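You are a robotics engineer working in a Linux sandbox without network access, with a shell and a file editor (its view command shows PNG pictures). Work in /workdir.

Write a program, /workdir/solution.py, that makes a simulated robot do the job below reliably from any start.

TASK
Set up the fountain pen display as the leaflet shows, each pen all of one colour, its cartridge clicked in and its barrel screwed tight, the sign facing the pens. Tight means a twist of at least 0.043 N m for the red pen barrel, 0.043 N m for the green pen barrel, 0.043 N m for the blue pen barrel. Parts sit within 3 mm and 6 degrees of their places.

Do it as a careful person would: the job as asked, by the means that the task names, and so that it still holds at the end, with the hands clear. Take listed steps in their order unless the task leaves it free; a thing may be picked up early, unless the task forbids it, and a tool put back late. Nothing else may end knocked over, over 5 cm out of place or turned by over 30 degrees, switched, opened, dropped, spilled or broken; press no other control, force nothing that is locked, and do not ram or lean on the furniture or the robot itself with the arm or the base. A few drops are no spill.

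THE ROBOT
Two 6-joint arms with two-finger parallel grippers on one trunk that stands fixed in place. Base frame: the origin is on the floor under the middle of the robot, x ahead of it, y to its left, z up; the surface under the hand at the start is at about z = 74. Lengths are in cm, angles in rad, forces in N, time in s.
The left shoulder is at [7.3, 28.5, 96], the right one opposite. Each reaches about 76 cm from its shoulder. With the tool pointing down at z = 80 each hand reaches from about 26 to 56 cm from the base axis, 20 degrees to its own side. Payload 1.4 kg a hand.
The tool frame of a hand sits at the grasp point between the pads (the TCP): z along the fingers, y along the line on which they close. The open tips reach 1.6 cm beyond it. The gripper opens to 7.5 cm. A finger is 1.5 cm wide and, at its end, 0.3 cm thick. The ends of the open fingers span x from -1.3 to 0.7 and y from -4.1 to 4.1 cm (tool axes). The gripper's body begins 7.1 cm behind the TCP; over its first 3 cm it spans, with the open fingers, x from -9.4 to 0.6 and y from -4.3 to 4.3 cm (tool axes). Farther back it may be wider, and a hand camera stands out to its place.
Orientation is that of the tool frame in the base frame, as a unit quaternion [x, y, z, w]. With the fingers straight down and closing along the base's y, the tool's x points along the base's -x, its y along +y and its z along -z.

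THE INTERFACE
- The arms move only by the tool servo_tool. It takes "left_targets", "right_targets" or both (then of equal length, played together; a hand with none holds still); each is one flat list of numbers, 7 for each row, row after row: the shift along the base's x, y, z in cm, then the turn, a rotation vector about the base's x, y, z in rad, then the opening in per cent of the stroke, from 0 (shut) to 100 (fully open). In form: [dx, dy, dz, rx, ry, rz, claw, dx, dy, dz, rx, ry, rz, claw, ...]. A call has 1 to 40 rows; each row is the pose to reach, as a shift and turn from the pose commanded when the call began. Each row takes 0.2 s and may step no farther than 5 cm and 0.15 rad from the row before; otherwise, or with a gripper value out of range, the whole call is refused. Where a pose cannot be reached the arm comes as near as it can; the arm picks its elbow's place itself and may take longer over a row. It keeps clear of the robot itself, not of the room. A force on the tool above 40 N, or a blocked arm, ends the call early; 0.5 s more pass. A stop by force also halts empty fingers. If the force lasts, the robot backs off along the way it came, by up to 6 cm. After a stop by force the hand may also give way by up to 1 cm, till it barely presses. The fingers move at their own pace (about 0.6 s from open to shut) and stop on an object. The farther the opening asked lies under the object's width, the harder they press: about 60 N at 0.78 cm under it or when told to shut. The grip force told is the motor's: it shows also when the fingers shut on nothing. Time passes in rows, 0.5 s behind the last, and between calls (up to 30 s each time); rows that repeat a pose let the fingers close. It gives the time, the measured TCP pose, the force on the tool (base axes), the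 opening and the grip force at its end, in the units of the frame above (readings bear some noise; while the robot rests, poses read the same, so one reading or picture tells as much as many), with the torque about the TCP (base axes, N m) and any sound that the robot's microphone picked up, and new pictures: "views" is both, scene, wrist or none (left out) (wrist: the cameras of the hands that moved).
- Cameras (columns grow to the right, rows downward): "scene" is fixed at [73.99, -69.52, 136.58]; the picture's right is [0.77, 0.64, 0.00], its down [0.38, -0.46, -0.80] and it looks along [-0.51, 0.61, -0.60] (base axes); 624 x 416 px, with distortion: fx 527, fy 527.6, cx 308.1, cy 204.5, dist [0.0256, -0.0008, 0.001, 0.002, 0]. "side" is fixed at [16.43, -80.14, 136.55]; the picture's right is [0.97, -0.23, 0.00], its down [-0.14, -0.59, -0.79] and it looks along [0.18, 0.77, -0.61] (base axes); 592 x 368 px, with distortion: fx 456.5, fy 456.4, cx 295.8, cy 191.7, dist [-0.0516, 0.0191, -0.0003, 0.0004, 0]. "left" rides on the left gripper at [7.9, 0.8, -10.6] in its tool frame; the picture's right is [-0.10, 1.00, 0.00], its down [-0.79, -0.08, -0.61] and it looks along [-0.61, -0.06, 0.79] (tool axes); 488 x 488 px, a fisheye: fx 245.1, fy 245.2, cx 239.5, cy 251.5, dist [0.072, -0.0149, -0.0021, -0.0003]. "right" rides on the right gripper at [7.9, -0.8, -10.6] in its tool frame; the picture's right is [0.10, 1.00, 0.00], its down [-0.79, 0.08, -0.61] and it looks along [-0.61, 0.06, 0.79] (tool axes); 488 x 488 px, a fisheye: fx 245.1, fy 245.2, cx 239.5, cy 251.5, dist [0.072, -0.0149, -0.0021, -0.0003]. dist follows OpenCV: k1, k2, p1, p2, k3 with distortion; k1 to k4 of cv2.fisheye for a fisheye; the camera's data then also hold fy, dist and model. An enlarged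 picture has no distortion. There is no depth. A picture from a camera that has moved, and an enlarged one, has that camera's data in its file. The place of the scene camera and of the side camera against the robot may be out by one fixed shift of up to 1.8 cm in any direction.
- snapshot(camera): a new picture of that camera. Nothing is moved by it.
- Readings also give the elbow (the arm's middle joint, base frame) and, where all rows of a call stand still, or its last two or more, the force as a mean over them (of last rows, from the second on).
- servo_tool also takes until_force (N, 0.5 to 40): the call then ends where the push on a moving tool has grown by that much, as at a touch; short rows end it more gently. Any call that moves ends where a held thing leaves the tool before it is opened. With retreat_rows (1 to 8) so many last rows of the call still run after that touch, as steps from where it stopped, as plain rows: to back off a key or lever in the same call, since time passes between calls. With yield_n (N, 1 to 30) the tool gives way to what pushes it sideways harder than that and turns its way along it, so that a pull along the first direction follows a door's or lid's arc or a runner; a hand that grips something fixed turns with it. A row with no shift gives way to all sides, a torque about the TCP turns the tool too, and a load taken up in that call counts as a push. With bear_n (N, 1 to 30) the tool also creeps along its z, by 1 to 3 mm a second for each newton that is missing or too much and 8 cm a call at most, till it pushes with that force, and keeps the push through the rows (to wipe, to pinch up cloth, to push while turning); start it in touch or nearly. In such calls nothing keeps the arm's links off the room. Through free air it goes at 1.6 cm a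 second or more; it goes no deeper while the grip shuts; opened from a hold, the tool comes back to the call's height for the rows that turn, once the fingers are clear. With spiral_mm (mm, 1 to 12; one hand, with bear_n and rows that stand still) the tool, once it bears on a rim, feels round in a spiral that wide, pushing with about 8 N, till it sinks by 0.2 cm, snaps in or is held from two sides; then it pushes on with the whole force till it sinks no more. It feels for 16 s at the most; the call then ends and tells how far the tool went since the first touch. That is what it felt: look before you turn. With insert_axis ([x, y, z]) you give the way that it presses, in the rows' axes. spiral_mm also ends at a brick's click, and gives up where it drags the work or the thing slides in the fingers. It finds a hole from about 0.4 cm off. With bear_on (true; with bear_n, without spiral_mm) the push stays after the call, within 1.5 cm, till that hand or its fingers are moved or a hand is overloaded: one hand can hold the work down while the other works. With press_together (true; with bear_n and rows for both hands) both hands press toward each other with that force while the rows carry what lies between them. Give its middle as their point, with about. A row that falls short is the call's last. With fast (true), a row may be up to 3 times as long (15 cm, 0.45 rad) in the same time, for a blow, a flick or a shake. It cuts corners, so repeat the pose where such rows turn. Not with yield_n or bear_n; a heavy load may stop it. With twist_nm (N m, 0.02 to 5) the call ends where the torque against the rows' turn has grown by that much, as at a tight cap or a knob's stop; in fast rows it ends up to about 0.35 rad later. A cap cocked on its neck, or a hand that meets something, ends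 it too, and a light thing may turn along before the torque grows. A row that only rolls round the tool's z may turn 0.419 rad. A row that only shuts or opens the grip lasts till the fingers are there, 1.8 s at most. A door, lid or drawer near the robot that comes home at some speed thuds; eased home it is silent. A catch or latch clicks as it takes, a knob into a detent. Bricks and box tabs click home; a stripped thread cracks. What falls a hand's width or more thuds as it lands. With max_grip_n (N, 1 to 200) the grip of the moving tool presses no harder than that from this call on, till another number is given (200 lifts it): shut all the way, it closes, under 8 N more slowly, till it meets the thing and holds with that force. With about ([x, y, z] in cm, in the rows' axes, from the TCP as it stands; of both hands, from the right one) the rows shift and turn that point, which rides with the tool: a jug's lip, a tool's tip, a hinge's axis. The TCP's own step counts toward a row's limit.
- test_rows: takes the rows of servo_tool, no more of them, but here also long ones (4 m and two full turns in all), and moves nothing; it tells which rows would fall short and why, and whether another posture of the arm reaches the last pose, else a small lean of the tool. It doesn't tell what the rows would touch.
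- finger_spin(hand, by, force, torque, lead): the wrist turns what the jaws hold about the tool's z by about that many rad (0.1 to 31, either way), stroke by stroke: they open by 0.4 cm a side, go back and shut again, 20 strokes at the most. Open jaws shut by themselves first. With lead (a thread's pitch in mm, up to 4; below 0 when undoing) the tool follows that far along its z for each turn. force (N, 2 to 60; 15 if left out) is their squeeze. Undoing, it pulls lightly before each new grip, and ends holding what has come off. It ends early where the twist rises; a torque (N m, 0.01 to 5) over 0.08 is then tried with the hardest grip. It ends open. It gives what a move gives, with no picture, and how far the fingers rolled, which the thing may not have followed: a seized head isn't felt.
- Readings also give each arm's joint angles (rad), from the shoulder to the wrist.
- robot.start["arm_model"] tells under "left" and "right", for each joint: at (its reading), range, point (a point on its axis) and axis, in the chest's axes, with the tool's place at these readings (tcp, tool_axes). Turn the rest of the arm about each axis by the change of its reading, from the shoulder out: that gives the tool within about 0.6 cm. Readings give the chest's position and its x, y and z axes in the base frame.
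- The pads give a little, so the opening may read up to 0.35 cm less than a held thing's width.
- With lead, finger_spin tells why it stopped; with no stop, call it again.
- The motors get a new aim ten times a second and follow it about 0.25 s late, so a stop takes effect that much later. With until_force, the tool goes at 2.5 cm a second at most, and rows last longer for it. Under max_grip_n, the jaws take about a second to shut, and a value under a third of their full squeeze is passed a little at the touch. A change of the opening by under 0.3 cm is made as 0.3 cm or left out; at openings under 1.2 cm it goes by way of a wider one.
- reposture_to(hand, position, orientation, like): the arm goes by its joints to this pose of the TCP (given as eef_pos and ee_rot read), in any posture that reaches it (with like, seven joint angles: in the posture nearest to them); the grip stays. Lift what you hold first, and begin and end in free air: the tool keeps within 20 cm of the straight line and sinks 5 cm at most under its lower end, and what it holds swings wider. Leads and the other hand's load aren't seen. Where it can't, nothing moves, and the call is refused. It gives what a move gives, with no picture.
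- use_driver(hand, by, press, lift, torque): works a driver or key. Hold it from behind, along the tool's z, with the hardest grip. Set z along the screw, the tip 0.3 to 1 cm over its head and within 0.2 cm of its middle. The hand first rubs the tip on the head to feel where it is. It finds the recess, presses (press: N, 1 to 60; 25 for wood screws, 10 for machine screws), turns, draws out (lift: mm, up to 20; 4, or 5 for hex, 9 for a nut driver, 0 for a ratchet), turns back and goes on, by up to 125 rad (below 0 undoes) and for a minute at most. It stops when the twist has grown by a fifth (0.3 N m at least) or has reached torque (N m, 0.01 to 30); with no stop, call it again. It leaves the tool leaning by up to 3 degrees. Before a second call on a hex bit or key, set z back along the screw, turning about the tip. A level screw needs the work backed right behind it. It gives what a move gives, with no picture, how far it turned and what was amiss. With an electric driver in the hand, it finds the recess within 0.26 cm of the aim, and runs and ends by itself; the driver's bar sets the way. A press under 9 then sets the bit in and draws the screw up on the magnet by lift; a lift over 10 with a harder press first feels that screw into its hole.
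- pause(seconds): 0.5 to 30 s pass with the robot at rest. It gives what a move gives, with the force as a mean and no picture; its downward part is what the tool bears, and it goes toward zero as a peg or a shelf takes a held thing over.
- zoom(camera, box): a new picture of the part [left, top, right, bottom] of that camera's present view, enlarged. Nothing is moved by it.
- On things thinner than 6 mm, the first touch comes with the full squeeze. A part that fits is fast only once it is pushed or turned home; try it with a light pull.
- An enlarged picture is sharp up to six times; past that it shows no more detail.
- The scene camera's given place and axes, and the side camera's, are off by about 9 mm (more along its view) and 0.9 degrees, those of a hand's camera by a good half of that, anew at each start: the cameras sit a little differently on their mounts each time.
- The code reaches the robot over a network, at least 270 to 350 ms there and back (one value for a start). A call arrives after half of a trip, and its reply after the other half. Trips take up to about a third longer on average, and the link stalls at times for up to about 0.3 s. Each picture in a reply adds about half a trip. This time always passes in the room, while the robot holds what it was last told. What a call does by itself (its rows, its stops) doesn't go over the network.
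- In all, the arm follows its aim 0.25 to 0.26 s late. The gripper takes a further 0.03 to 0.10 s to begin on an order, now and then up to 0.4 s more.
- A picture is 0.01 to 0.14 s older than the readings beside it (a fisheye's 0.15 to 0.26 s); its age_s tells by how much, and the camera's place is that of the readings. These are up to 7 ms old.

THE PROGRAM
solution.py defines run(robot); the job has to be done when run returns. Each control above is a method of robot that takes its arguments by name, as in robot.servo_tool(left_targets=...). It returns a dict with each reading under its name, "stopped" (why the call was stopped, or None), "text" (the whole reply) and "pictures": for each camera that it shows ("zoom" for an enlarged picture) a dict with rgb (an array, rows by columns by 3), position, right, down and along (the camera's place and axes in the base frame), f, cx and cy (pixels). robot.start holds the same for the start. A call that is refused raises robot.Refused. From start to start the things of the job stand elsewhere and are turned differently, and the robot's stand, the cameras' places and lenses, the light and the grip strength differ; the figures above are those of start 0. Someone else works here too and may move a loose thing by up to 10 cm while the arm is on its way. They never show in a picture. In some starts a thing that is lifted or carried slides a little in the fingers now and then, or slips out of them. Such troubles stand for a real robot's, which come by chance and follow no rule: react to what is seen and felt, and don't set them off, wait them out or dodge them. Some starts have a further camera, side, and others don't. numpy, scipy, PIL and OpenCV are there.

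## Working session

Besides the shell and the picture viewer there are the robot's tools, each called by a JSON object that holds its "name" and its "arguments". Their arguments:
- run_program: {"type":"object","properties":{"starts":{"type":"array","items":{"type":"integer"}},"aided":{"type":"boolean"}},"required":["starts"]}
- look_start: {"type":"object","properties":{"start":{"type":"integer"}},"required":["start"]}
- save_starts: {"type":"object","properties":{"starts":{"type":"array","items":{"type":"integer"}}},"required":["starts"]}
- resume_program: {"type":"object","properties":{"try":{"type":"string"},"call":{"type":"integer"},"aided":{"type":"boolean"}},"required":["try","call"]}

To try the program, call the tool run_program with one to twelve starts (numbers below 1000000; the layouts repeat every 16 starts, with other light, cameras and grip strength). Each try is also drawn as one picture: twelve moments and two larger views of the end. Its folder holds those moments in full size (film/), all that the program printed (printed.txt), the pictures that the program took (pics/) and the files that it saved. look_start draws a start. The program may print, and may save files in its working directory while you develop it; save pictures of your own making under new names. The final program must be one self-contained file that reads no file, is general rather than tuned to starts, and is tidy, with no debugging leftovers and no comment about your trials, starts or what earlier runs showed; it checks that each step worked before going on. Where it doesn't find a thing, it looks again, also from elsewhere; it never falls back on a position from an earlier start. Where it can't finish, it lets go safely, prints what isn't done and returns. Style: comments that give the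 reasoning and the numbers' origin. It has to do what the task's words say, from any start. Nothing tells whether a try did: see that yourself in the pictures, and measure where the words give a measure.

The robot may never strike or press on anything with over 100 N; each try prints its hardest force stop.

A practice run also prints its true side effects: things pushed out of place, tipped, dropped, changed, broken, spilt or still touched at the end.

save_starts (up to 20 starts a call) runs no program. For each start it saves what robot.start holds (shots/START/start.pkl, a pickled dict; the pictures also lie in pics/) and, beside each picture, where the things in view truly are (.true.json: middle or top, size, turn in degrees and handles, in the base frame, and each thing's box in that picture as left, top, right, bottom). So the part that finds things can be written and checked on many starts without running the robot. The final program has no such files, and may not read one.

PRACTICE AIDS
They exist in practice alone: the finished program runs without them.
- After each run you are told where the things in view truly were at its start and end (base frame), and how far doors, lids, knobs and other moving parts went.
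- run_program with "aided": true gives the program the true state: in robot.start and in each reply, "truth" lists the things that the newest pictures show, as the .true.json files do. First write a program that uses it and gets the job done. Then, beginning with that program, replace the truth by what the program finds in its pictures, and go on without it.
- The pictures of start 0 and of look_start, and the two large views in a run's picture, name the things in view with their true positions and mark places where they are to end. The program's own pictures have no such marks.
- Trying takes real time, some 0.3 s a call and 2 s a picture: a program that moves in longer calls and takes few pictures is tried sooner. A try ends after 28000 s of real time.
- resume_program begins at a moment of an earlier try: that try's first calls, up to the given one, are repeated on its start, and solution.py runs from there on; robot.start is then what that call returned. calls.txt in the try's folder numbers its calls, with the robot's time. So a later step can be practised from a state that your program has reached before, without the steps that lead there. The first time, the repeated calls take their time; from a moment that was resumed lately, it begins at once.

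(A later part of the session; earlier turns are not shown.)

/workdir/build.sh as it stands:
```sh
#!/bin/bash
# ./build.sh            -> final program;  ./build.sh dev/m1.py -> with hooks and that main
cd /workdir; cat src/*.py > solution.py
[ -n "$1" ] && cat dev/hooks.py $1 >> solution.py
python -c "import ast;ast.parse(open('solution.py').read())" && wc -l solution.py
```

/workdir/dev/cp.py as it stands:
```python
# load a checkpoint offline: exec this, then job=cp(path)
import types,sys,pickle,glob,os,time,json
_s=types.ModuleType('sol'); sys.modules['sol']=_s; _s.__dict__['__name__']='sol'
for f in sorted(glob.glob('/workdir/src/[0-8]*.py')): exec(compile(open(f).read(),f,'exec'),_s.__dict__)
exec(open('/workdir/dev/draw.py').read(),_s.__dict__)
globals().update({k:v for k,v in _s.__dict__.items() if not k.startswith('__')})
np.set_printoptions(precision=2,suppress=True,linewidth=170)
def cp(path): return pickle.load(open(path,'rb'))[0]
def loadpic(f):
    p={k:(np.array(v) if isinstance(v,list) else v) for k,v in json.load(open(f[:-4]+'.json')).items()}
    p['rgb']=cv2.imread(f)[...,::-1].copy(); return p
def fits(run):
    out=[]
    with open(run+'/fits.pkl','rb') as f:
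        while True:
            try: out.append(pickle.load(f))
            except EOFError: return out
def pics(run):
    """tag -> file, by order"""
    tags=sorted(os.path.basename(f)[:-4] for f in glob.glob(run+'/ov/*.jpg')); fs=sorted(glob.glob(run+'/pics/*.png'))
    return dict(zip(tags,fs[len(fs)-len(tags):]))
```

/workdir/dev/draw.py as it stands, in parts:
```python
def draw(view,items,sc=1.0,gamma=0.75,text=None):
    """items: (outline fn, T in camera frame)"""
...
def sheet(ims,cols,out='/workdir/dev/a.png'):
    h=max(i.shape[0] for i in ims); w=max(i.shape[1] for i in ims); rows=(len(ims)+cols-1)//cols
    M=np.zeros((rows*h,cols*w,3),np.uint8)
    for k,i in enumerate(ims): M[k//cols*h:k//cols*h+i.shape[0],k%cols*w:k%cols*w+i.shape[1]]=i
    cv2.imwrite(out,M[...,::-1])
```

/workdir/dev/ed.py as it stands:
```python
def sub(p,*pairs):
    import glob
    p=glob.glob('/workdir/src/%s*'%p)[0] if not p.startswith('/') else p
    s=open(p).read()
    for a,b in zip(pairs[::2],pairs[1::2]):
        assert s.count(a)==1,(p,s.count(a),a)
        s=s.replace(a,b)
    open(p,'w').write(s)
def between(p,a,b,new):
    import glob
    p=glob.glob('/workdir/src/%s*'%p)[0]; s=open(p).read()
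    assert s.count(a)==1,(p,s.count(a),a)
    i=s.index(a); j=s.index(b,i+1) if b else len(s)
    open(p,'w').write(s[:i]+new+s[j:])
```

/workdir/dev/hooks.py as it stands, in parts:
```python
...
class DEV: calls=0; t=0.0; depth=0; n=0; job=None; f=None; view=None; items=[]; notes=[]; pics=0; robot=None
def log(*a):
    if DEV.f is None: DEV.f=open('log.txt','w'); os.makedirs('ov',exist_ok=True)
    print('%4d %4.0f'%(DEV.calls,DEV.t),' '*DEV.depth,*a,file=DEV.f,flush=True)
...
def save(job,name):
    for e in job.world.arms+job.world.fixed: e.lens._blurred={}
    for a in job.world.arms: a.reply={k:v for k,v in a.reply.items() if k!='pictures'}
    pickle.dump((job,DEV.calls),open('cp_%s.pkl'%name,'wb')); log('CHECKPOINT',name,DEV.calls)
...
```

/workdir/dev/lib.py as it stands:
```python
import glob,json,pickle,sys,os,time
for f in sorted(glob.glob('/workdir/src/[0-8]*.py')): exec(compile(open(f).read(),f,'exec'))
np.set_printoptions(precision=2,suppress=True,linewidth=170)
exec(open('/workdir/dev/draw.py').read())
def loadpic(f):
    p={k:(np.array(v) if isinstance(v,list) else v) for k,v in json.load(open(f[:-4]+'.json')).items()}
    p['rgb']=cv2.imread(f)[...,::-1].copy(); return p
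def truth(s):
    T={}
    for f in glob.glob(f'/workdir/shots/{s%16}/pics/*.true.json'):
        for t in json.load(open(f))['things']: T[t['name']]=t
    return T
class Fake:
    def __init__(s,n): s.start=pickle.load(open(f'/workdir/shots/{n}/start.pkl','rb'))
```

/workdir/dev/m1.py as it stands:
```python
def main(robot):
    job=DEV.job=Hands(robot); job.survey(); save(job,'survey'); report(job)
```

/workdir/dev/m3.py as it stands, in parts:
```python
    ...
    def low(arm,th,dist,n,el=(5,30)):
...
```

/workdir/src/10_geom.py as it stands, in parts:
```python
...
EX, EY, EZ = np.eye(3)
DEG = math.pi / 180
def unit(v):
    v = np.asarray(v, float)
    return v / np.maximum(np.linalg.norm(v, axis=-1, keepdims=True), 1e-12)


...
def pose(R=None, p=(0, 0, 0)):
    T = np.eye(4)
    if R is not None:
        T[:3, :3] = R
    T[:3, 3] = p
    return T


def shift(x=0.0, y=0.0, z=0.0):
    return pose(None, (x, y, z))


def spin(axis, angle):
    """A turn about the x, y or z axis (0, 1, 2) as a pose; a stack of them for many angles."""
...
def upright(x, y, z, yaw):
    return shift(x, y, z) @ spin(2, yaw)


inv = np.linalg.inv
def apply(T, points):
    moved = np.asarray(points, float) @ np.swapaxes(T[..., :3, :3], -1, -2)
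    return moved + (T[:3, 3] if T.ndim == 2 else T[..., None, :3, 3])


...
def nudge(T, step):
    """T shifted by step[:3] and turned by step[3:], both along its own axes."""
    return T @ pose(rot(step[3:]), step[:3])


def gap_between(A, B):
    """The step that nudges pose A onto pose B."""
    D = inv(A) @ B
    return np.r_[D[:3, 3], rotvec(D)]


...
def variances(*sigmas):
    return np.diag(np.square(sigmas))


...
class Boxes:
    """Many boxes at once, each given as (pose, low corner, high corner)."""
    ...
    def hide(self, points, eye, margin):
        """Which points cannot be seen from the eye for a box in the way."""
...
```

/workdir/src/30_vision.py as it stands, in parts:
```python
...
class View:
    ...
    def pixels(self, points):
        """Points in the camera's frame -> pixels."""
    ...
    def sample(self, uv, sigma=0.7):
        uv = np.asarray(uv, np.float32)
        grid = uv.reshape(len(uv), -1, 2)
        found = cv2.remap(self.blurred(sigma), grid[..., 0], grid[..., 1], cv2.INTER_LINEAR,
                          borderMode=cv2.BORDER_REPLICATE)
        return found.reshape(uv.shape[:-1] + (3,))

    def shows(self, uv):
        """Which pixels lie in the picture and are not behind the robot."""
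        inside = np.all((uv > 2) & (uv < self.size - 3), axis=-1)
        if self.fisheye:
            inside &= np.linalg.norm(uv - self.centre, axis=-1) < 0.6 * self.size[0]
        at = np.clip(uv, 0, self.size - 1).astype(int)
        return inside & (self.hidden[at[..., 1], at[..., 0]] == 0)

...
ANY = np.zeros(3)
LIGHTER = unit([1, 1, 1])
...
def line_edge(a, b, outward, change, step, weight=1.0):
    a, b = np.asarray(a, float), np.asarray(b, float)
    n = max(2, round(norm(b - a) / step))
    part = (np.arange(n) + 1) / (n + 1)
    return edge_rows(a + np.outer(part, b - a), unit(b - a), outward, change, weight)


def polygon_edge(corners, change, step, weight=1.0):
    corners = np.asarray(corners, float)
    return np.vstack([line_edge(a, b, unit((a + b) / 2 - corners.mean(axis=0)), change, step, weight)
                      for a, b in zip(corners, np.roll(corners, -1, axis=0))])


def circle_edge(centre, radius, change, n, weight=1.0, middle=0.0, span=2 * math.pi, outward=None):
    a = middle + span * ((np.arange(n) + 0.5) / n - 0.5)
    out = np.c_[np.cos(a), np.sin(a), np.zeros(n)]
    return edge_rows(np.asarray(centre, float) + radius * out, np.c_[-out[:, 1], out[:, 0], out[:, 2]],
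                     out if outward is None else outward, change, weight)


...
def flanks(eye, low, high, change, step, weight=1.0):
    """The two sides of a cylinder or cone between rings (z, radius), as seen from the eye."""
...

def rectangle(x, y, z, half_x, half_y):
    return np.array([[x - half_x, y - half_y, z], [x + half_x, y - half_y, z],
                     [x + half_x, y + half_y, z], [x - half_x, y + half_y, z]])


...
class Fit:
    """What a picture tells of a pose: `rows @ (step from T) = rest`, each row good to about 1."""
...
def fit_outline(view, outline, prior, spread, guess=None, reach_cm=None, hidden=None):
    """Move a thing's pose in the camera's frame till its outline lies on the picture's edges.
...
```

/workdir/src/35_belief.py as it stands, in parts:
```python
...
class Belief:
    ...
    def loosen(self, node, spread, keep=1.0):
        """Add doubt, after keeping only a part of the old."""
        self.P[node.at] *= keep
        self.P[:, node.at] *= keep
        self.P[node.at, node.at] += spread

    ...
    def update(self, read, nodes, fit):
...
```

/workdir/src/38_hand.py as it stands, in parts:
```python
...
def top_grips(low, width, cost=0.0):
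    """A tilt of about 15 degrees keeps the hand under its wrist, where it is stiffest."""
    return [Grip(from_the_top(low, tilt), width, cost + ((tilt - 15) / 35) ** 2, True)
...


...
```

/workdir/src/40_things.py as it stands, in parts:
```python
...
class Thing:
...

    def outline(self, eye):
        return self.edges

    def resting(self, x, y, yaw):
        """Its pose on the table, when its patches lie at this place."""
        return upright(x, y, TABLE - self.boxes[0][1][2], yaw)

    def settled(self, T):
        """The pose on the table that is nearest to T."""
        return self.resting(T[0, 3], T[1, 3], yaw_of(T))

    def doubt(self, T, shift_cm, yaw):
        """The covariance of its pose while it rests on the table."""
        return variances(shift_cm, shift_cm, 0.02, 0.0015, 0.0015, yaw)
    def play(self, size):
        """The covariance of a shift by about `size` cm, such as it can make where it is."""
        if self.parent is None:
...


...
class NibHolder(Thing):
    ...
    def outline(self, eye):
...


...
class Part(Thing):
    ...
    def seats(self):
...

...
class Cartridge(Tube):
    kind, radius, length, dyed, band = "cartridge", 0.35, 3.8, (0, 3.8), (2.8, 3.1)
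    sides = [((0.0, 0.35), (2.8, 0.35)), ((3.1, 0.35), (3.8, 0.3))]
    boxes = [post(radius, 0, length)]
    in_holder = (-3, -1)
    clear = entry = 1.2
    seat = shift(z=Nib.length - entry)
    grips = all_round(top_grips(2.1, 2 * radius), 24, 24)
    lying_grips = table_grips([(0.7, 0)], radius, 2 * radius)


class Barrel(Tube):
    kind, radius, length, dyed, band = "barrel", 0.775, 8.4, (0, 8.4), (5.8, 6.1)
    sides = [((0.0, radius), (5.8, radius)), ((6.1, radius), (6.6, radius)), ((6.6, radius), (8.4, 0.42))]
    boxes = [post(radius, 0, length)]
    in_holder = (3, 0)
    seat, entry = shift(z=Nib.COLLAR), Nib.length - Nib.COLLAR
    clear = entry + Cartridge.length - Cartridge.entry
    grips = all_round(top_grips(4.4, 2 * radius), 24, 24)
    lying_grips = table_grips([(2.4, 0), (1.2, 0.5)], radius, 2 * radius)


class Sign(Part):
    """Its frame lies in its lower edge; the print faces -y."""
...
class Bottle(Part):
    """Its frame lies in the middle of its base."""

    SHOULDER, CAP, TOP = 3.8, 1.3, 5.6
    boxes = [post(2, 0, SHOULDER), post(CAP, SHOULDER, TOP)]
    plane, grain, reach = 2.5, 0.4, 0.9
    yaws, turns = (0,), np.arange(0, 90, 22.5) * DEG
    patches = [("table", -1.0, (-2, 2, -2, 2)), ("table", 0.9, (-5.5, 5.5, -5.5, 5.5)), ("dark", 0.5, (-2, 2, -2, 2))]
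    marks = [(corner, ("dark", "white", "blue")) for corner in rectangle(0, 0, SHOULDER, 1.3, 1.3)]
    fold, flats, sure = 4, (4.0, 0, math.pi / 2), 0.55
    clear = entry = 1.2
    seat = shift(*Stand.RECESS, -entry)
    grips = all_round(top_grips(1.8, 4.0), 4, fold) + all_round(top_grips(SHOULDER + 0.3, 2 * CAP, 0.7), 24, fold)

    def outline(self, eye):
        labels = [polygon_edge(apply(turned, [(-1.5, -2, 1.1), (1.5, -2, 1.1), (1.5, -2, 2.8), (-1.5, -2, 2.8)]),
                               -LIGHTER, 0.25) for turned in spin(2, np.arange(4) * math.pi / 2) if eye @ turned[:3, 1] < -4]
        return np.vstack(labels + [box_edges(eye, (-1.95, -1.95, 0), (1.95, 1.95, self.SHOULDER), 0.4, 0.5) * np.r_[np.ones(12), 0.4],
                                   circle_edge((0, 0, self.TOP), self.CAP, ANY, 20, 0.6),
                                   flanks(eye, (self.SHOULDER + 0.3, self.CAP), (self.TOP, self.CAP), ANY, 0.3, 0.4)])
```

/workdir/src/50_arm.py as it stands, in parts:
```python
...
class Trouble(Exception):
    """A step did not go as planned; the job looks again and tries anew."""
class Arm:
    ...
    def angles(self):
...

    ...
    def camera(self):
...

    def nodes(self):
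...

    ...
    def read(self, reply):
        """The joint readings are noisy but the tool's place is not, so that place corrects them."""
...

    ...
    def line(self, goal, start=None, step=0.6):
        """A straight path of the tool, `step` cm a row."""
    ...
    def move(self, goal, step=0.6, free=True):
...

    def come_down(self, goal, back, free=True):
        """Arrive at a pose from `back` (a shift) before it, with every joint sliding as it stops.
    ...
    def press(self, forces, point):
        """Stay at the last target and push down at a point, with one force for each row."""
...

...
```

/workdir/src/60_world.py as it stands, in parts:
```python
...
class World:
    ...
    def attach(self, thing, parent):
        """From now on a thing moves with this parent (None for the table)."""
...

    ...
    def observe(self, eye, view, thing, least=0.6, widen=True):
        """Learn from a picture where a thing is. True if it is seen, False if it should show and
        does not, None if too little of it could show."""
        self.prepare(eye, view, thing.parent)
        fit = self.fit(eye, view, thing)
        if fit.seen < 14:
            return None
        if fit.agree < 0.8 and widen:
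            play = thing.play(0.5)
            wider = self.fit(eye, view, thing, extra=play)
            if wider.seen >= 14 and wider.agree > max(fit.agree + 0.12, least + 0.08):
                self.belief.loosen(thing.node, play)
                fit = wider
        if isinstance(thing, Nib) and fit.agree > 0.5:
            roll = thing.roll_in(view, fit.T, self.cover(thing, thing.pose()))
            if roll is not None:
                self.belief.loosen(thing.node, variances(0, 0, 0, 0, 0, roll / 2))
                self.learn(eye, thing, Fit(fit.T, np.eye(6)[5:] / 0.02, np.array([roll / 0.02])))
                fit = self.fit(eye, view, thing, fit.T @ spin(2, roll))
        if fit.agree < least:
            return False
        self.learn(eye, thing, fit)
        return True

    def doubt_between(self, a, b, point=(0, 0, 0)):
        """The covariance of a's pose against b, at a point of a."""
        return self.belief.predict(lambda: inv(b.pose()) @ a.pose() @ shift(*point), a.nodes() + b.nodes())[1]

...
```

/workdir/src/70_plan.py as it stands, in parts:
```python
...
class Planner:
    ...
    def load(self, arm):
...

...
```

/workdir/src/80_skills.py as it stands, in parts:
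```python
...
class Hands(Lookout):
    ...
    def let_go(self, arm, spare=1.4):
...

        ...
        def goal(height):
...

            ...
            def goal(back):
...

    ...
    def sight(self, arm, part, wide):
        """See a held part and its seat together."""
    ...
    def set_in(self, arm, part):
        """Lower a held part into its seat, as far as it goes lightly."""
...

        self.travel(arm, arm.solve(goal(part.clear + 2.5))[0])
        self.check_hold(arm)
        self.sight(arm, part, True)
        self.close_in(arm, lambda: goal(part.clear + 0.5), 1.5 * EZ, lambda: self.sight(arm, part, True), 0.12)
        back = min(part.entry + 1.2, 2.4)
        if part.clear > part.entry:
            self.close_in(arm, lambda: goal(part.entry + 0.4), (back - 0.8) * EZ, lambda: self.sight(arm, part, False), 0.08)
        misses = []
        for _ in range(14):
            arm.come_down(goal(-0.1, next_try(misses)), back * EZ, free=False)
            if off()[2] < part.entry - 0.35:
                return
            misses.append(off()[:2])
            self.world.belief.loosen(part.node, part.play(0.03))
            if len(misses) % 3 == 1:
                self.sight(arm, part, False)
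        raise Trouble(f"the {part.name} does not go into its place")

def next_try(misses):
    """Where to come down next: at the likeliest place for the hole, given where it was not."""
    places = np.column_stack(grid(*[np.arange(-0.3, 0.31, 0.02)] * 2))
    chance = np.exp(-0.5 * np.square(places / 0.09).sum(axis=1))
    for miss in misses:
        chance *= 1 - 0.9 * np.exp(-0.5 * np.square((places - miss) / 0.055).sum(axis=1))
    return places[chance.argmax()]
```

```bash
cd /workdir && cat dev/draw.py dev/rect.py dev/ov.py; ls dev; cat start0/pics/000_scene.json | head -50; cat shots/0/pics/*scene*.true.json | head -c 3500
```

```text
def draw(view,items,sc=1.0,gamma=0.75,text=None):
    """items: (outline fn, T in camera frame)"""
    im=(255*(view.rgb/255)**gamma).astype(np.uint8)
    im[view.hidden>0]=im[view.hidden>0]*0.85+np.array([22,0,22])
    im=cv2.resize(im,None,fx=sc,fy=sc,interpolation=cv2.INTER_CUBIC if sc>=1 else cv2.INTER_AREA)
    for it in items:
        outline,T=it[:2]; col=it[2] if len(it)>2 else (0,255,255)
        P=apply(T,outline(inv(T)[:3,3])[:,:3]); P=P[P[:,2]>1]
        for u in view.pixels(P):
            x,y=(int(round(x)) for x in np.clip((u+.5)*sc-.5,-99,9999))
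            if sc*view.f[0]/np.linalg.norm(T[:3,3])>12: cv2.circle(im,(x,y),1,col,-1)
            elif 0<=x<im.shape[1] and 0<=y<im.shape[0]: im[y,x]=col
    if text:
        for k,l in enumerate(text.split('\n')):
            cv2.putText(im,l,(3,12+13*k),0,0.42,(0,0,0),3); cv2.putText(im,l,(3,12+13*k),0,0.42,(255,255,0),1)
    return im
def sheet(ims,cols,out='/workdir/dev/a.png'):
    h=max(i.shape[0] for i in ims); w=max(i.shape[1] for i in ims); rows=(len(ims)+cols-1)//cols
    M=np.zeros((rows*h,cols*w,3),np.uint8)
    for k,i in enumerate(ims): M[k//cols*h:k//cols*h+i.shape[0],k%cols*w:k%cols*w+i.shape[1]]=i
    cv2.imwrite(out,M[...,::-1])
import cv2,json,numpy as np,sys
from scipy.optimize import least_squares
sys.path.insert(0,'dev')
from base import *
def load(f):
    p={k:(np.array(v) if isinstance(v,list) else v) for k,v in json.load(open(f[:-4]+'.json')).items()}
    p['rgb']=cv2.imread(f)[...,::-1].copy(); return p
def solve(p,X,U):
    def adj(x):
        q=dict(p); R=rot(x[3:]); q['position']=p['position']+x[:3]
        for k in ('right','down','along'): q[k]=R@p[k]
        return q
    s=least_squares(lambda x:np.r_[(proj(adj(x),X)-U).ravel(),0.01*x[:3]],np.zeros(6)); print('shift',s.x[:3],np.degrees(s.x[3:]),'res',np.abs(s.fun).max())
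    return adj(s.x)
def rectify(p,c,yaw,z,hx,hy,ppc=50):
    xs=np.arange(-hx*ppc,hx*ppc+1)/ppc; ys=-np.arange(-hy*ppc,hy*ppc+1)/ppc
    x,y=np.meshgrid(xs,ys); X=np.c_[x.ravel(),y.ravel(),0*x.ravel()]@rot([0,0,np.radians(yaw)]).T+[c[0],c[1],z]
    u=proj(p,X).astype(np.float32).reshape(*x.shape,2)
    im=cv2.remap(p['rgb'],u[...,0],u[...,1],cv2.INTER_CUBIC)
    for i in range(-int(hx),int(hx)+1):
        cv2.line(im,(int((i+hx)*ppc),0),(int((i+hx)*ppc),8),(255,255,0)); cv2.putText(im,str(i),(int((i+hx)*ppc)-6,20),0,.4,(255,255,0))
    for i in range(-int(hy),int(hy)+1):
        cv2.line(im,(0,int((hy-i)*ppc)),(8,int((hy-i)*ppc)),(255,255,0)); cv2.putText(im,str(i),(10,int((hy-i)*ppc)+4),0,.4,(255,255,0))
    return im
def corners(c,yaw,hx,hy,z): return np.array([[-hx,-hy,0],[hx,-hy,0],[hx,hy,0],[-hx,hy,0]])@rot([0,0,np.radians(yaw)]).T+[c[0],c[1],z]
if __name__=='__main__':
    p=load('runs/002_start11/pics/006_zoom.png')
    X=corners([42.3,-8.8],-105,12.5,5,78); print(proj(p,X))
    U=np.array([[199.3,31.3],[230.8,361],[407.7,344],[352.7,18.3]])
    q=solve(p,X,U); a=rectify(q,[42.3,-8.8],-105,78,14,6)
    cv2.imwrite('dev/a.png',a[...,::-1])
exec(open('/workdir/dev/lib.py').read())
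NAME={'stand':'wooden pen stand','nib holder':'nib holder','barrel holder':'barrel holder','bottle':'square ink bottle','leaflet':'fountain pen leaflet','sign':'header sign'}
def tpose(th,tr):
    n=NAME.get(th.name,th.name.replace('cartridge','ink cartridge').replace(' barrel',' pen barrel'))
    t=tr[n]; x,y,z=t['centre']; yaw=t['yaw']*DEG
    if isinstance(th,Nib): return upright(x,y,z,yaw-math.pi/2)@spin(1,math.pi/2)@shift(z=-2.9)
    if isinstance(th,(Rod,Sign,Bottle)): return upright(x,y,t['foot_top_z'][0],yaw)
    return th.resting(x,y,yaw)
def fitfree(v,th,T0,uv=None,sp=(0.5,0.08)):
    T=inv(v.told)@T0
    if uv is not None:   # uv: pixel of the thing's middle
        c=apply(T,np.mean([np.add(b[1],b[2])/2 for b in th.boxes],axis=0)); d=norm(c); r=unit(np.r_[(np.array(uv)-v.centre)/v.f,1])
        T=pose(swing(unit(c),r))@T
    best=None
    rolls=np.arange(0,60,15)*DEG if isinstance(th,Nib) else [0]
    for r in rolls:
      for k in range(5):
        g=shift(*(np.random.default_rng(k).normal(size=3)*0.3*(k>0)))@T@spin(2,r)
        f=fit_outline(v,th.outline,g,variances(*[sp[0]*2]*3,*[sp[1]]*3),None,0.6)
        if best is None or f.score>best.score: best=f
    return best
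def true_world(s):
    w=World(Fake(s)); tr=truth(s); Z=1e-6*np.eye(6)
    for th in w.things:
        if th is w.leaflet: continue
        par={Cartridge:w.barrel_holder,Barrel:w.barrel_holder,Sign:w.nib_holder}.get(type(th))
        T=tpose(th,tr) if th is not w.sign else w.nib_holder.pose()@NibHolder.SIGN
        w.put(th,par,T if par is None else inv(par.pose())@T,Z)
    e=w.fixed[0]
    w.observe(e,e.lens,w.stand)
    if not w.locate(e,e.lens,w.leaflet,0.4): print('no leaflet')
    return w
def plan_map(w,x0=18,x1=78,y0=-12,y1=56,sc=7,text=''):
    im=np.full((int((x1-x0)*sc),int((y1-y0)*sc),3),40,np.uint8)
    px=lambda P:np.c_[(y1-P[:,1])*sc,(x1-P[:,0])*sc]
    for y in(30,-30):
        for r in(50,60): cv2.circle(im,tuple(int(v) for v in px(np.array([[6,y]]))[0]),r*sc,(70,70,70),1)
    for th in w.known():
        col={'red':(255,60,60),'green':(60,255,60),'blue':(90,140,255)}.get(getattr(th,'colour',''),(200,200,200))
        for T,lo,hi in th.placed_boxes():
            cv2.polylines(im,[cv2.convexHull((16*px(apply(T,box_corners(lo,hi)))).astype(np.int32))],True,col,1,cv2.LINE_AA,4)
    cv2.putText(im,text,(3,14),0,0.5,(255,255,0),1)
    return im
L
a.png
an1.py
an2.py
an3.py
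an4.py
an5.py
an6.py
an7.py
an8.py
an9.py
base.py
cal.pkl
cmp.py
cp.py
draw.py
e1.py
e2.py
e3.py
e4.py
e5.py
e6.py
ed.py
feas.py
hooks.py
kin.py
kin0.py
lay.py
lib.py
m1.py
m2.py
m3.py
m_left0.png
m_left1.png
m_right0.png
m_right1.png
m_scene0.png
m_scene1.png
m_side0.png
m_side1.png
mont.py
ov.py
rect.py
st0.py
truth.py
xarm.py
zat.py
{"position": [73.99, -69.52, 136.58], "right": [0.7673, 0.6413, 0.0], "down": [0.3835, -0.4589, -0.8014], "along": [-0.514, 0.6149, -0.5981], "f": 527.0, "cx": 308.1, "cy": 204.5, "fy": 527.6, "dist": [0.0256, -0.0008, 0.001, 0.002, 0], "model": "radial", "age_s": 0.108}{"time_s": 0.0, "things": [{"name": "wooden pen stand", "centre": [44.3, -6.9, 76.0], "size": [25.0, 10.0, 4.0], "yaw": 69.0, "tilt": 0, "foot_top_z": [74.0, 78.0], "box": [329, 203, 490, 304]}, {"name": "red nib unit", "centre": [27.9, 26.2, 74.7], "size": [1.6, 1.6, 5.8], "yaw": 131.0, "tilt": 89, "foot_top_z": [73.9, 75.6], "box": [410, 142, 436, 149]}, {"name": "green nib unit", "centre": [21.9, -2.6, 74.7], "size": [1.6, 1.6, 5.8], "yaw": -111.0, "tilt": 89, "foot_top_z": [73.9, 75.6], "box": [311, 183, 328, 201]}, {"name": "blue nib unit", "centre": [50.8, 26.6, 74.7], "size": [1.6, 1.6, 5.8], "yaw": -18.0, "tilt": 89, "foot_top_z": [73.9, 75.6], "box": [513, 178, 534, 190]}, {"name": "header sign", "centre": [43.5, 25.0, 80.6], "size": [14.0, 0.4, 7.5], "yaw": -101.0, "tilt": 3, "foot_top_z": [76.8, 84.3], "box": [467, 122, 519, 173]}, {"name": "square ink bottle", "centre": [30.3, -7.1, 76.8], "size": [4.0, 4.0, 5.6], "yaw": -156.0, "tilt": 0, "foot_top_z": [74.0, 79.6], "box": [328, 196, 354, 233]}, {"name": "red ink cartridge", "centre": [29.9, -40.4, 76.9], "size": [0.7, 0.7, 3.8], "yaw": -88.0, "tilt": 0, "foot_top_z": [75.0, 78.8], "box": [193, 312, 201, 329]},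 {"name": "red pen barrel", "centre": [35.7, -35.0, 80.2], "size": [1.6, 1.6, 8.4], "yaw": -88.0, "tilt": 0, "foot_top_z": [76.0, 84.4], "box": [246, 282, 260, 330]}, {"name": "green ink cartridge", "centre": [29.6, -30.0, 76.9], "size": [0.7, 0.7, 3.8], "yaw": -88.0, "tilt": 0, "foot_top_z": [75.0, 78.8], "box": [245, 270, 250, 285]}, {"name": "green pen barrel", "centre": [35.6, -29.8, 80.2], "size": [1.6, 1.6, 8.4], "yaw": -88.0, "tilt": 0, "foot_top_z": [76.0, 84.4], "box": [272, 261, 284, 308]}, {"name": "blue ink cartridge", "centre": [29.7, -35.2, 76.9], "size": [0.7, 0.7, 3.8], "yaw": -88.0, "tilt": 0, "foot_top_z": [75.0, 78.8], "box": [220, 291, 227, 306]}, {"name": "blue pen barrel", "centre": [35.9, -40.2, 80.2], "size": [1.6, 1.6, 8.4], "yaw": -88.0, "tilt": 0, "foot_top_z": [76.0, 84.4], "box": [218, 305, 234, 354]}, {"name": "barrel holder", "centre": [32.7, -35.1, 75.8], "size": [17.0, 12.0, 3.6], "yaw": -88.0, "tilt": 0, "foot_top_z": [74.0, 77.6], "box": [165, 266, 308, 385]}, {"name": "nib holder", "centre": [39.9, 25.7, 75.9], "size": [17.0, 12.0, 3.8], "yaw": -101.0, "tilt": 0, "foot_top_z": [74.0, 77.8], "box": [423, 129, 524, 196]}, {"name": "fountain pen leaflet", "centre": [68.9, -10.6, 87.3], "size": [42.0, 19.3, 26.5], "yaw": -87.0, "tilt": 0, "foot_top_z": [74.0, 100.5], "box": [418, 178, 633, 420]}]}
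```

View /workdir/start0/pics/000_scene.png

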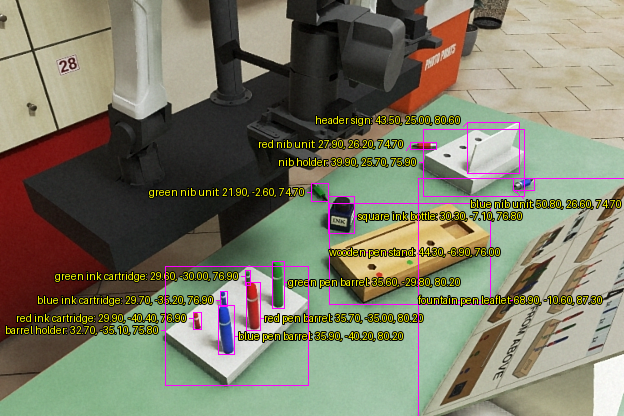

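```bash
cd /workdir && cat > /tmp/b.py <<'E'
exec(open('/workdir/dev/cp.py').read())
S=pickle.load(open('runs/018_start0/shots.pkl','rb'))
ims=[]
for n,T,v in S:
    print(n,T[:3,3],inv(T)[:3,3])
    if n in('bottle','sign'):
        th=Bottle('b') if n=='bottle' else Sign('s')
        v.hidden[:]=0
        f=fit_outline(v,th.outline,T,variances(.3,.3,.3,.03,.03,.05))
        print(f.agree,f.seen,gap_between(T,f.T))
        ims.append(draw(v,[(th.outline,f.T)],1.0,0.55))
sheet(ims,2)
E
python /tmp/b.py
```

```text
red cartridge [-0.86 -5.55 16.36] [15.28 -7.92  1.71]
red cartridge [-1.18 -8.62 15.11] [15.69  7.33  2.06]
red cartridge [ 0.72 -8.63 13.76] [14.63  1.59 -6.9 ]
green barrel [ -0.24 -12.59  15.88] [-15.15 -11.31   7.31]
green barrel [  0.19 -12.26  16.01] [ 14.08 -12.66   6.94]
bottle [ -0.08 -11.3   15.26] [14.8 10.1  6.3]
0.22801302931596093 193 [ 0.28  0.02  0.12  0.01  0.01 -0.01]
bottle [  0.14 -11.03  15.39] [ 4.8  17.35  5.89]
0.3680781758957655 193 [ 0.06  0.19 -0.04 -0.02  0.   -0.01]
bottle [  0.29 -11.52  16.33] [15.75  1.46 12.22]
0.3131313131313131 136 [ 0.06 -0.07 -0.14 -0.01  0.01  0.01]
sign [  0.45 -10.37  22.44] [-11.95 -20.75   6.17]
0.7891156462585034 147 [ 0.    0.24 -0.01 -0.    0.01 -0.01]
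```

View /workdir/dev/a.png

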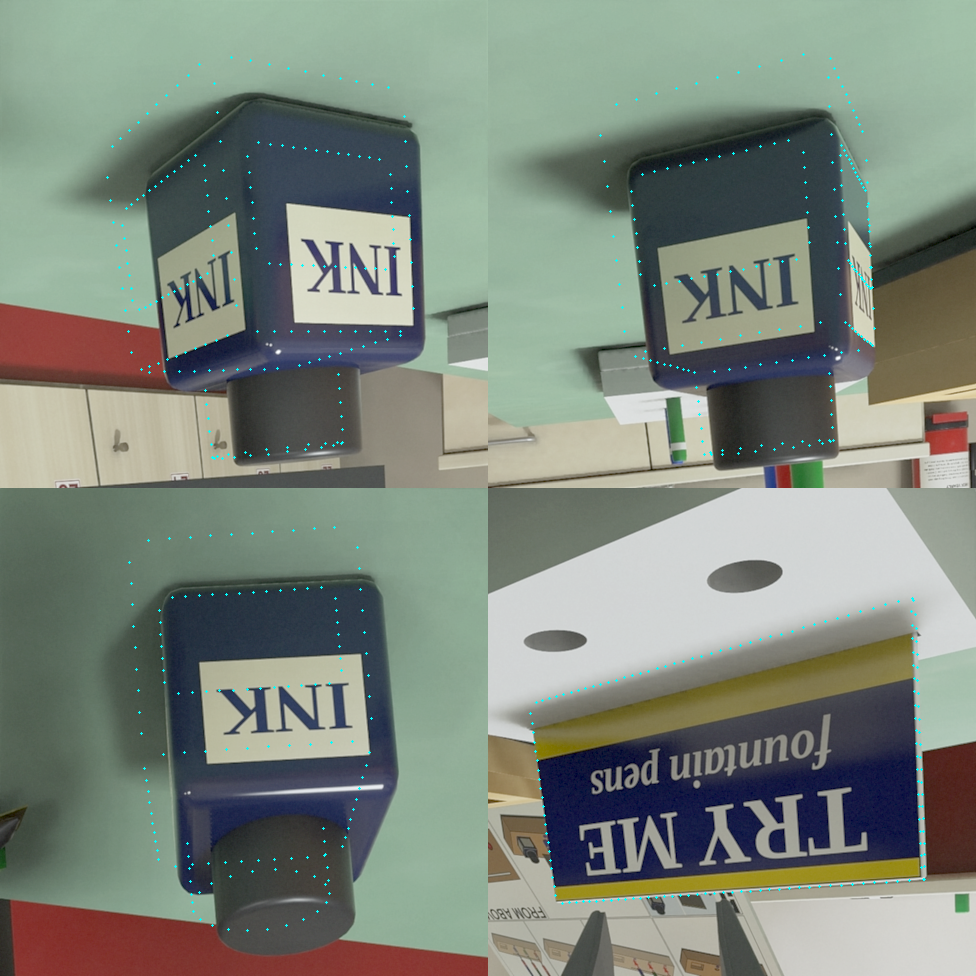

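```bash
cd /workdir && cat > /tmp/b.py <<'E'
exec(open('/workdir/dev/cp.py').read())
from scipy.optimize import least_squares
S=[s for s in pickle.load(open('runs/018_start0/shots.pkl','rb')) if s[0]=='bottle']
# face normal angle, corners (low a, low b, high b, high a)
obs=[(0,0,[(287,204),(410,215),(414,325),(294,324)]),(0,90,[(157,255),(235,213),(245,330),(168,359)]),
     (1,90,[(170,248),(318,226),(326,332),(181,353)]),(2,0,[(199,174),(361,166),(368,266),(208,275)])]
def poses(x): return [nudge(S[k][1]@upright(x[0],x[1],0,x[2]),x[7+6*k:13+6*k]) for k in range(3)]
def res(x):
    a,w,z0,z1=x[3:7]; r=[]; Ts=poses(x)
    for k,ang,U in obs:
        P=apply(Ts[k]@spin(2,ang*DEG),[(a,w,z0),(a,-w,z0),(a,-w,z1),(a,w,z1)])
        r+=list((S[k][2].pixels(P)-U).ravel())
    return np.r_[r,x[7:]/np.tile([.08,.08,.08,.005,.005,.005],3)]
s=least_squares(res,np.r_[0,0,0,2,1.5,1.5,3.2,np.zeros(18)]); print(s.x,np.abs(s.fun).max())
Ts=poses(s.x); ims=[]
for k,ang in ((0,0),(1,90),(2,0)):
    for off,ex in ((2.0,0),(0,1)):
        e=inv(Ts[k])[:3,3]; A=spin(2,math.atan2(e[1],e[0]) if ex else ang*DEG)
        y,z=np.meshgrid(np.arange(-150,151)/50,np.arange(310,-21,-1)/50)
        uv=S[k][2].pixels(apply(Ts[k]@A,np.stack([0*y+off,y,z],-1)))
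        im=(255*(S[k][2].sample(uv,0.3)/255)**0.55).astype(np.uint8).copy()
        for i in range(0,7): cv2.line(im,(0,310-50*i),(300,310-50*i),(255,255,0)) if 0 else [cv2.circle(im,(150+50*j,310-50*i),1,(255,0,0),-1) for j in range(-2,3)]
        ims.append(im)
sheet(ims[::2]+ims[1::2],3)
pickle.dump(Ts,open('/tmp/bT.pkl','wb'))
E
python /tmp/b.py
```

```text
[ 0.09 -0.58 -0.02  1.99  1.38  2.02  3.78  0.19  0.01 -0.01  0.   -0.01  0.   -0.11 -0.09 -0.04 -0.   -0.01 -0.   -0.08  0.08  0.05 -0.   -0.    0.  ] 3.9692208405434712
```

View /workdir/dev/a.png

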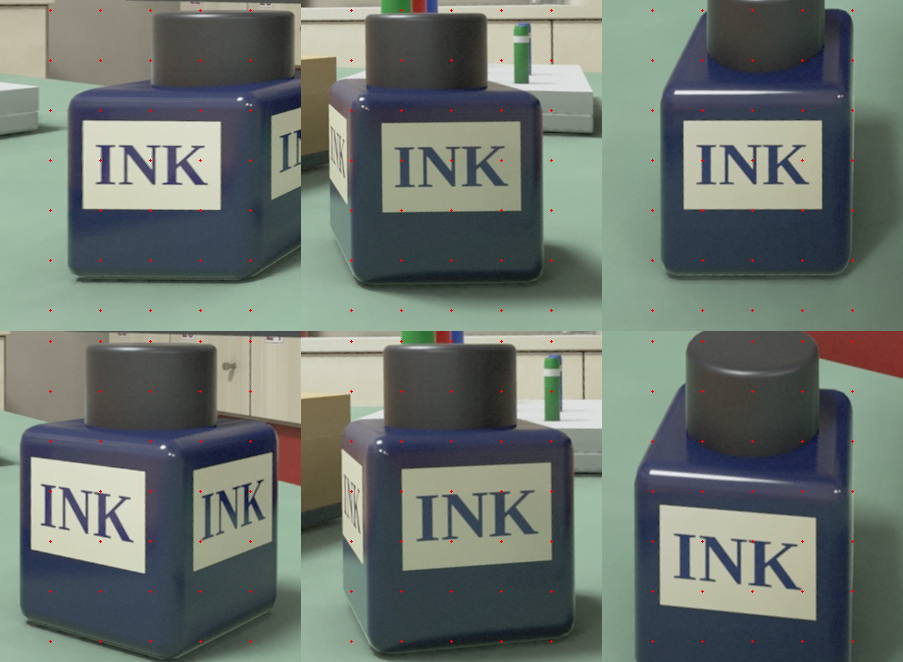

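```bash
cd /workdir && cat > /tmp/e.py <<'E'
exec(open('/workdir/dev/ed.py').read())
sub('40','''(0, 3.8), (2.8, 3.1)
    sides = [((0.0, 0.35), (2.8, 0.35)), ((3.1, 0.35), (3.8, 0.3))]''','''(0, 3.8), (3.02, 3.35)
    sides = [((0.0, 0.23), (0.22, radius)), ((0.22, radius), (3.02, radius)), ((3.35, radius), (3.8, 0.3))]''',
'''(0, 8.4), (5.8, 6.1)
    sides = [((0.0, radius), (5.8, radius)), ((6.1, radius), (6.6, radius)), ((6.6, radius), (8.4, 0.42))]''',
'''(0, 8.4), (5.8, 6.13)
    sides = [((0.0, radius), (5.8, radius)), ((6.13, radius), (7.85, 0.63)), ((7.85, 0.63), (8.4, 0.39))]''',
'SHOULDER, CAP, TOP = 3.8, 1.3, 5.6','SHOULDER, CAP, TOP, ROUND = 4.0, 1.3, 5.6, 0.3\n    LABEL = [(-1.38, -2, 1.57), (1.38, -2, 1.57), (1.38, -2, 3.33), (-1.38, -2, 3.33)]',
'fold, flats, sure = 4, (4.0, 0, math.pi / 2), 0.55','fold, flats, sure = 4, (4.0, 0, math.pi / 2), 0.6',
'top_grips(SHOULDER + 0.3, 2 * CAP, 0.7)','top_grips(SHOULDER + 0.25, 2 * CAP, 0.7)')
between('40','''    def outline(self, eye):
        labels''',None,'''    def outline(self, eye):
        labels = [polygon_edge(apply(turned, self.LABEL), -LIGHTER, 0.25)
                  for turned in spin(2, np.arange(4) * math.pi / 2) if unit(eye - 2.5 * EZ) @ turned[:3, 1] < -0.35]
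        inner = 2 - self.ROUND
        body = skyline(eye, (-inner, -inner, self.ROUND), (inner, inner, self.SHOULDER - self.ROUND), self.ROUND, LIGHTER, 0.3)
        body = body[~Boxes(self.boxes[1:]).hide(body[:, :3], eye, -0.05)]
        cap = np.vstack([circle_edge((0, 0, self.TOP - 0.05), self.CAP, ANY, 20),
                         flanks(eye, (self.SHOULDER + 0.1, self.CAP), (self.TOP - 0.1, self.CAP), ANY, 0.25)])
        # Against the dark glass the dark cap hardly shows.
        behind = cap[:, :3] + 20 * unit(cap[:, :3] - eye)
        cap[Boxes(self.boxes[:1]).hide(behind, eye, 0.0), 12] = 0.2
        return np.vstack(labels + [body, cap])
''')
sub('30','''def rectangle(''','''def skyline(eye, low, high, rounding, change, step):
    """The outer edges of a box that is padded all round by `rounding`, as seen from the eye."""
    parts = []
    for axis in range(3):
        i, j = (axis + 1) % 3, (axis + 2) % 3
        for si, sj in itertools.product((-1, 1), repeat=2):
            a = np.array(low, float)
            a[i], a[j] = (high if si > 0 else low)[i], (high if sj > 0 else low)[j]
            if (si * (eye[i] - a[i]) > rounding) != (sj * (eye[j] - a[j]) > rounding):
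                b, out = a.copy(), unit(np.cross(np.eye(3)[axis], eye - a))
                b[axis] = high[axis]
                out *= np.sign(si * out[i] + sj * out[j])
                parts.append(line_edge(a + rounding * out, b + rounding * out, out, change, step,
                                       0.4 if b[2] == low[2] else 1.0))
    return np.vstack(parts)


def rectangle(''')
E
python /tmp/e.py; cat > /tmp/b.py <<'E'
exec(open('/workdir/dev/cp.py').read())
S=pickle.load(open('runs/018_start0/shots.pkl','rb'))
ims=[]
for n,T,v in S[:8]:
    th=Bottle('b') if n=='bottle' else Cartridge('red') if 'cart' in n else Barrel('green')
    v.hidden[:]=0
    f=fit_outline(v,th.outline,T,variances(.4,.4,.4,.03,.03,.05))
    print(n,f.agree,f.seen,gap_between(T,f.T))
    ims.append(draw(v,[(th.outline,f.T)],0.6,0.55))
sheet(ims,4)
E
python /tmp/b.py
```

```text
red cartridge 0.6452784503631961 88 [-0.16  0.19  0.22 -0.01 -0.    0.  ]
red cartridge 0.463680387409201 88 [-0.1   0.02 -0.06  0.01 -0.   -0.  ]
red cartridge 0.5242130750605327 88 [-0.   -0.12  0.29 -0.01 -0.   -0.  ]
green barrel 0.9137115839243499 90 [ 0.36  0.09 -0.04 -0.02  0.02  0.  ]
green barrel 0.9527186761229315 90 [-0.21  0.38  0.11 -0.02 -0.03 -0.  ]
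bottle 0.35193133047210295 153 [ 0.27  0.09  0.4  -0.01 -0.02  0.01]
bottle 0.6641929499072357 121 [-0.05 -0.55  0.35  0.02  0.   -0.03]
bottle 0.34883720930232553 124 [-0.12  0.05  0.34 -0.02 -0.02  0.01]
```

View /workdir/dev/a.png

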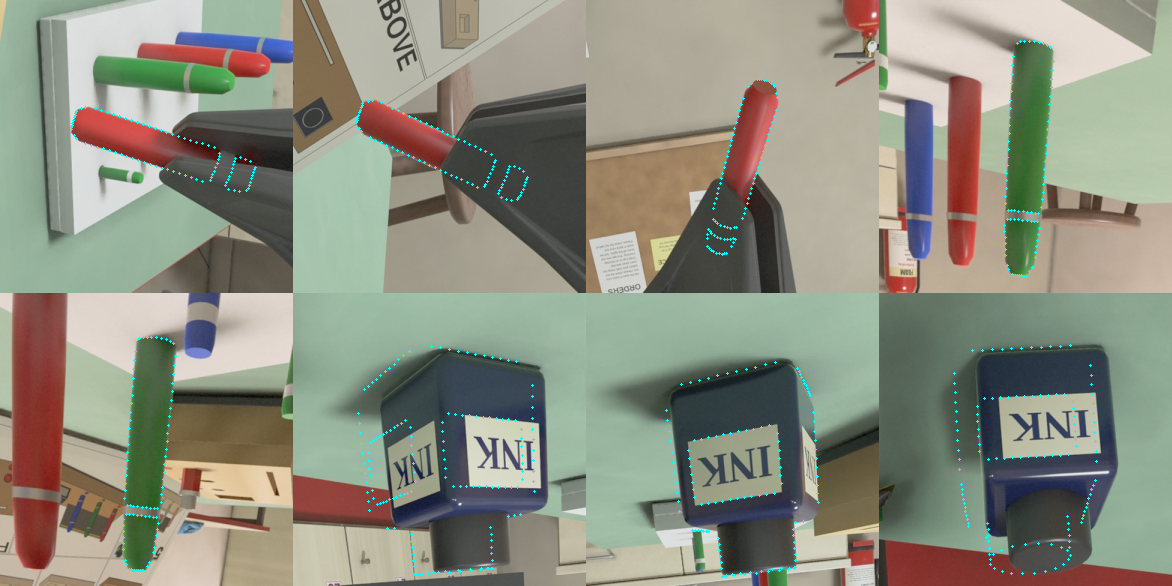

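```bash
cd /workdir && cat > /tmp/e.py <<'E'
exec(open('/workdir/dev/ed.py').read())
sub('60','''            play = thing.play(0.5)
            wider = self.fit(eye, view, thing, extra=play)
            if wider.seen >= 14 and wider.agree > max(fit.agree + 0.12, least + 0.08):
                self.belief.loosen(thing.node, play)
                fit = wider
''','''            play, wider = thing.play(0.5), fit
            T = inv(eye.camera()) @ thing.pose()
            for aside in [(0, 0)] + [(0.6 * math.cos(k), 0.6 * math.sin(k)) for k in range(6)]:
                other = self.fit(eye, view, thing, shift(*aside) @ T, play)
                wider = other if other.seen >= 14 and other.agree > wider.agree else wider
                if wider.agree > 0.85:
                    break
            if wider.agree > max(fit.agree + 0.12, least + 0.08):
                self.belief.loosen(thing.node, play)
                fit = wider
''')
between('80','''        misses = []
''','''def next_try''','''        misses, dip = [], 0.3
        for _ in range(12):
            aside = next_try(misses)
            # Held up by the rim, a tilted hand slides off sideways, so it is aimed only just under it.
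            arm.come_down(goal(part.entry - dip, aside), (dip + 1.2) * EZ, free=False)
            misses.append(off()[:2])
            arm.press([1, 2, 3, 3], part.pose()[:3, 3])
            if off()[2] < part.entry - 0.5:
                return
            self.world.belief.loosen(part.node, part.play(0.03))
            self.world.touch(part, part.entry)
            self.sight(arm, part, False)
            dip = 0.1
        raise Trouble(f"the {part.name} does not go into its place")


''')
sub('60','''    def doubt_between(''','''    def touch(self, part, height):
        """Learn that a part rests this high over its seat."""
        def read():
            return inv(part.seats()[0]) @ part.pose()
        T = read()
        self.belief.update(read, part.nodes() + part.base.nodes(),
                           Fit(T, np.eye(6)[2:3] / 0.06, np.array([(height - T[2, 3]) / 0.06])))

    def doubt_between(''')
E
python /tmp/e.py; cat > dev/m2.py <<'E'
def main(robot):
    job=DEV.job=load('/workdir/runs/017_start0/cp_fetched.pkl',robot); w=job.world; L,arm=w.arms
    nib=w.nibs['red']; c=w.cartridges['red']
    w.belief.loosen(c.node,c.play(0.2))
    job.set_in(arm,c); save(job,'in')
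    rel=lambda:(inv(nib.pose())@c.pose())[:3,3]
    log('in',rel()); arm.move(arm.pose(),free=False); log('in',rel()); last=0
    for f in (2,4,6,8,10,12,14,16,18,20,22,24,26):
        arm.target=arm.angles()
        arm.press([f,f],c.pose()[:3,3]); log('F',f,rel(),arm.reply[arm.name+'_wrist_force'],arm.gap)
        if 'click' in arm.reply['text']: log(arm.reply['text']); log(list(arm.reply)); break
    arm.target=arm.angles()
    arm.press(np.linspace(f,0,8),c.pose()[:3,3]); log('F0',rel())
    w.belief.loosen(c.node,c.play(0.2)); job.sight(arm,c,True)
    log('rel',rel())
    w.attach(c,nib); job.let_go(arm); arm.move(shift(z=3)@arm.pose(),0.5)
    job.sight(arm,c,True)
    log('rel',rel()); save(job,'c1')
E
./build.sh dev/m2.py
```

```text
2246 solution.py
```

{"name": "resume_program", "arguments": {"try": "017_start0", "call": 101}}

```text
start 0: the program ran to its end; ended at 253 s after 34 calls; force stops 0; side effects: none; picture: runs/019_start0/film.png
truly, at the start (base frame, cm): wooden pen stand middle [44.3, -6.9, 76.0], turned 69.0 degrees; red nib unit middle [27.9, 26.2, 74.7], turned 131.0 degrees; green nib unit middle [21.9, -2.6, 74.7], turned -111.0 degrees; blue nib unit middle [50.8, 26.6, 74.7], turned -18.0 degrees; header sign middle [43.5, 25.0, 80.6], turned -101.0 degrees; square ink bottle middle [30.3, -7.1, 76.8], turned -156.0 degrees; red ink cartridge middle [29.9, -40.4, 76.9], turned -88.0 degrees; red pen barrel middle [35.7, -35.0, 80.2], turned -88.0 degrees; green ink cartridge middle [29.6, -30.0, 76.9], turned -88.0 degrees; green pen barrel middle [35.6, -29.8, 80.2], turned -88.0 degrees; blue ink cartridge middle [29.7, -35.2, 76.9], turned -88.0 degrees; blue pen barrel middle [35.9, -40.2, 80.2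], turned -88.0 degrees; barrel holder middle [32.7, -35.1, 75.8], turned -88.0 degrees; nib holder middle [39.9, 25.7, 75.9], turned -101.0 degrees; fountain pen leaflet middle [68.9, -10.6, 87.3], turned -87.0 degrees
truly, at the end (base frame, cm): wooden pen stand middle [44.3, -6.9, 76.0], turned 69.0 degrees; red nib unit middle [42.8, -16.2, 77.8], turned -51.0 degrees; green nib unit middle [21.9, -2.6, 74.7], turned -111.0 degrees; blue nib unit middle [50.8, 26.6, 74.7], turned -18.0 degrees; header sign middle [43.5, 25.0, 80.6], turned -101.0 degrees; square ink bottle middle [30.3, -7.1, 76.8], turned -156.0 degrees; red ink cartridge middle [42.8, -16.2, 81.7], turned 69.0 degrees; red pen barrel middle [35.7, -35.0, 80.2], turned -88.0 degrees; green ink cartridge middle [29.6, -30.0, 76.9], turned -88.0 degrees; green pen barrel middle [35.6, -29.8, 80.2], turned -88.0 degrees; blue ink cartridge middle [29.7, -35.2, 76.9], turned -88.0 degrees; blue pen barrel middle [35.9, -40.2, 80.2], turned -88.0 degrees; barrel holder middle [32.7, -35.1, 75.8], turned -88.0 degrees; fountain pen leaflet middle [68.9, -10.6, 87.3], turned -87.0 degrees; nib holder middle [39.9, 25.7, 75.9], turned -101.0 degrees
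calls 135 pics 13 t 251 cpu 2
```

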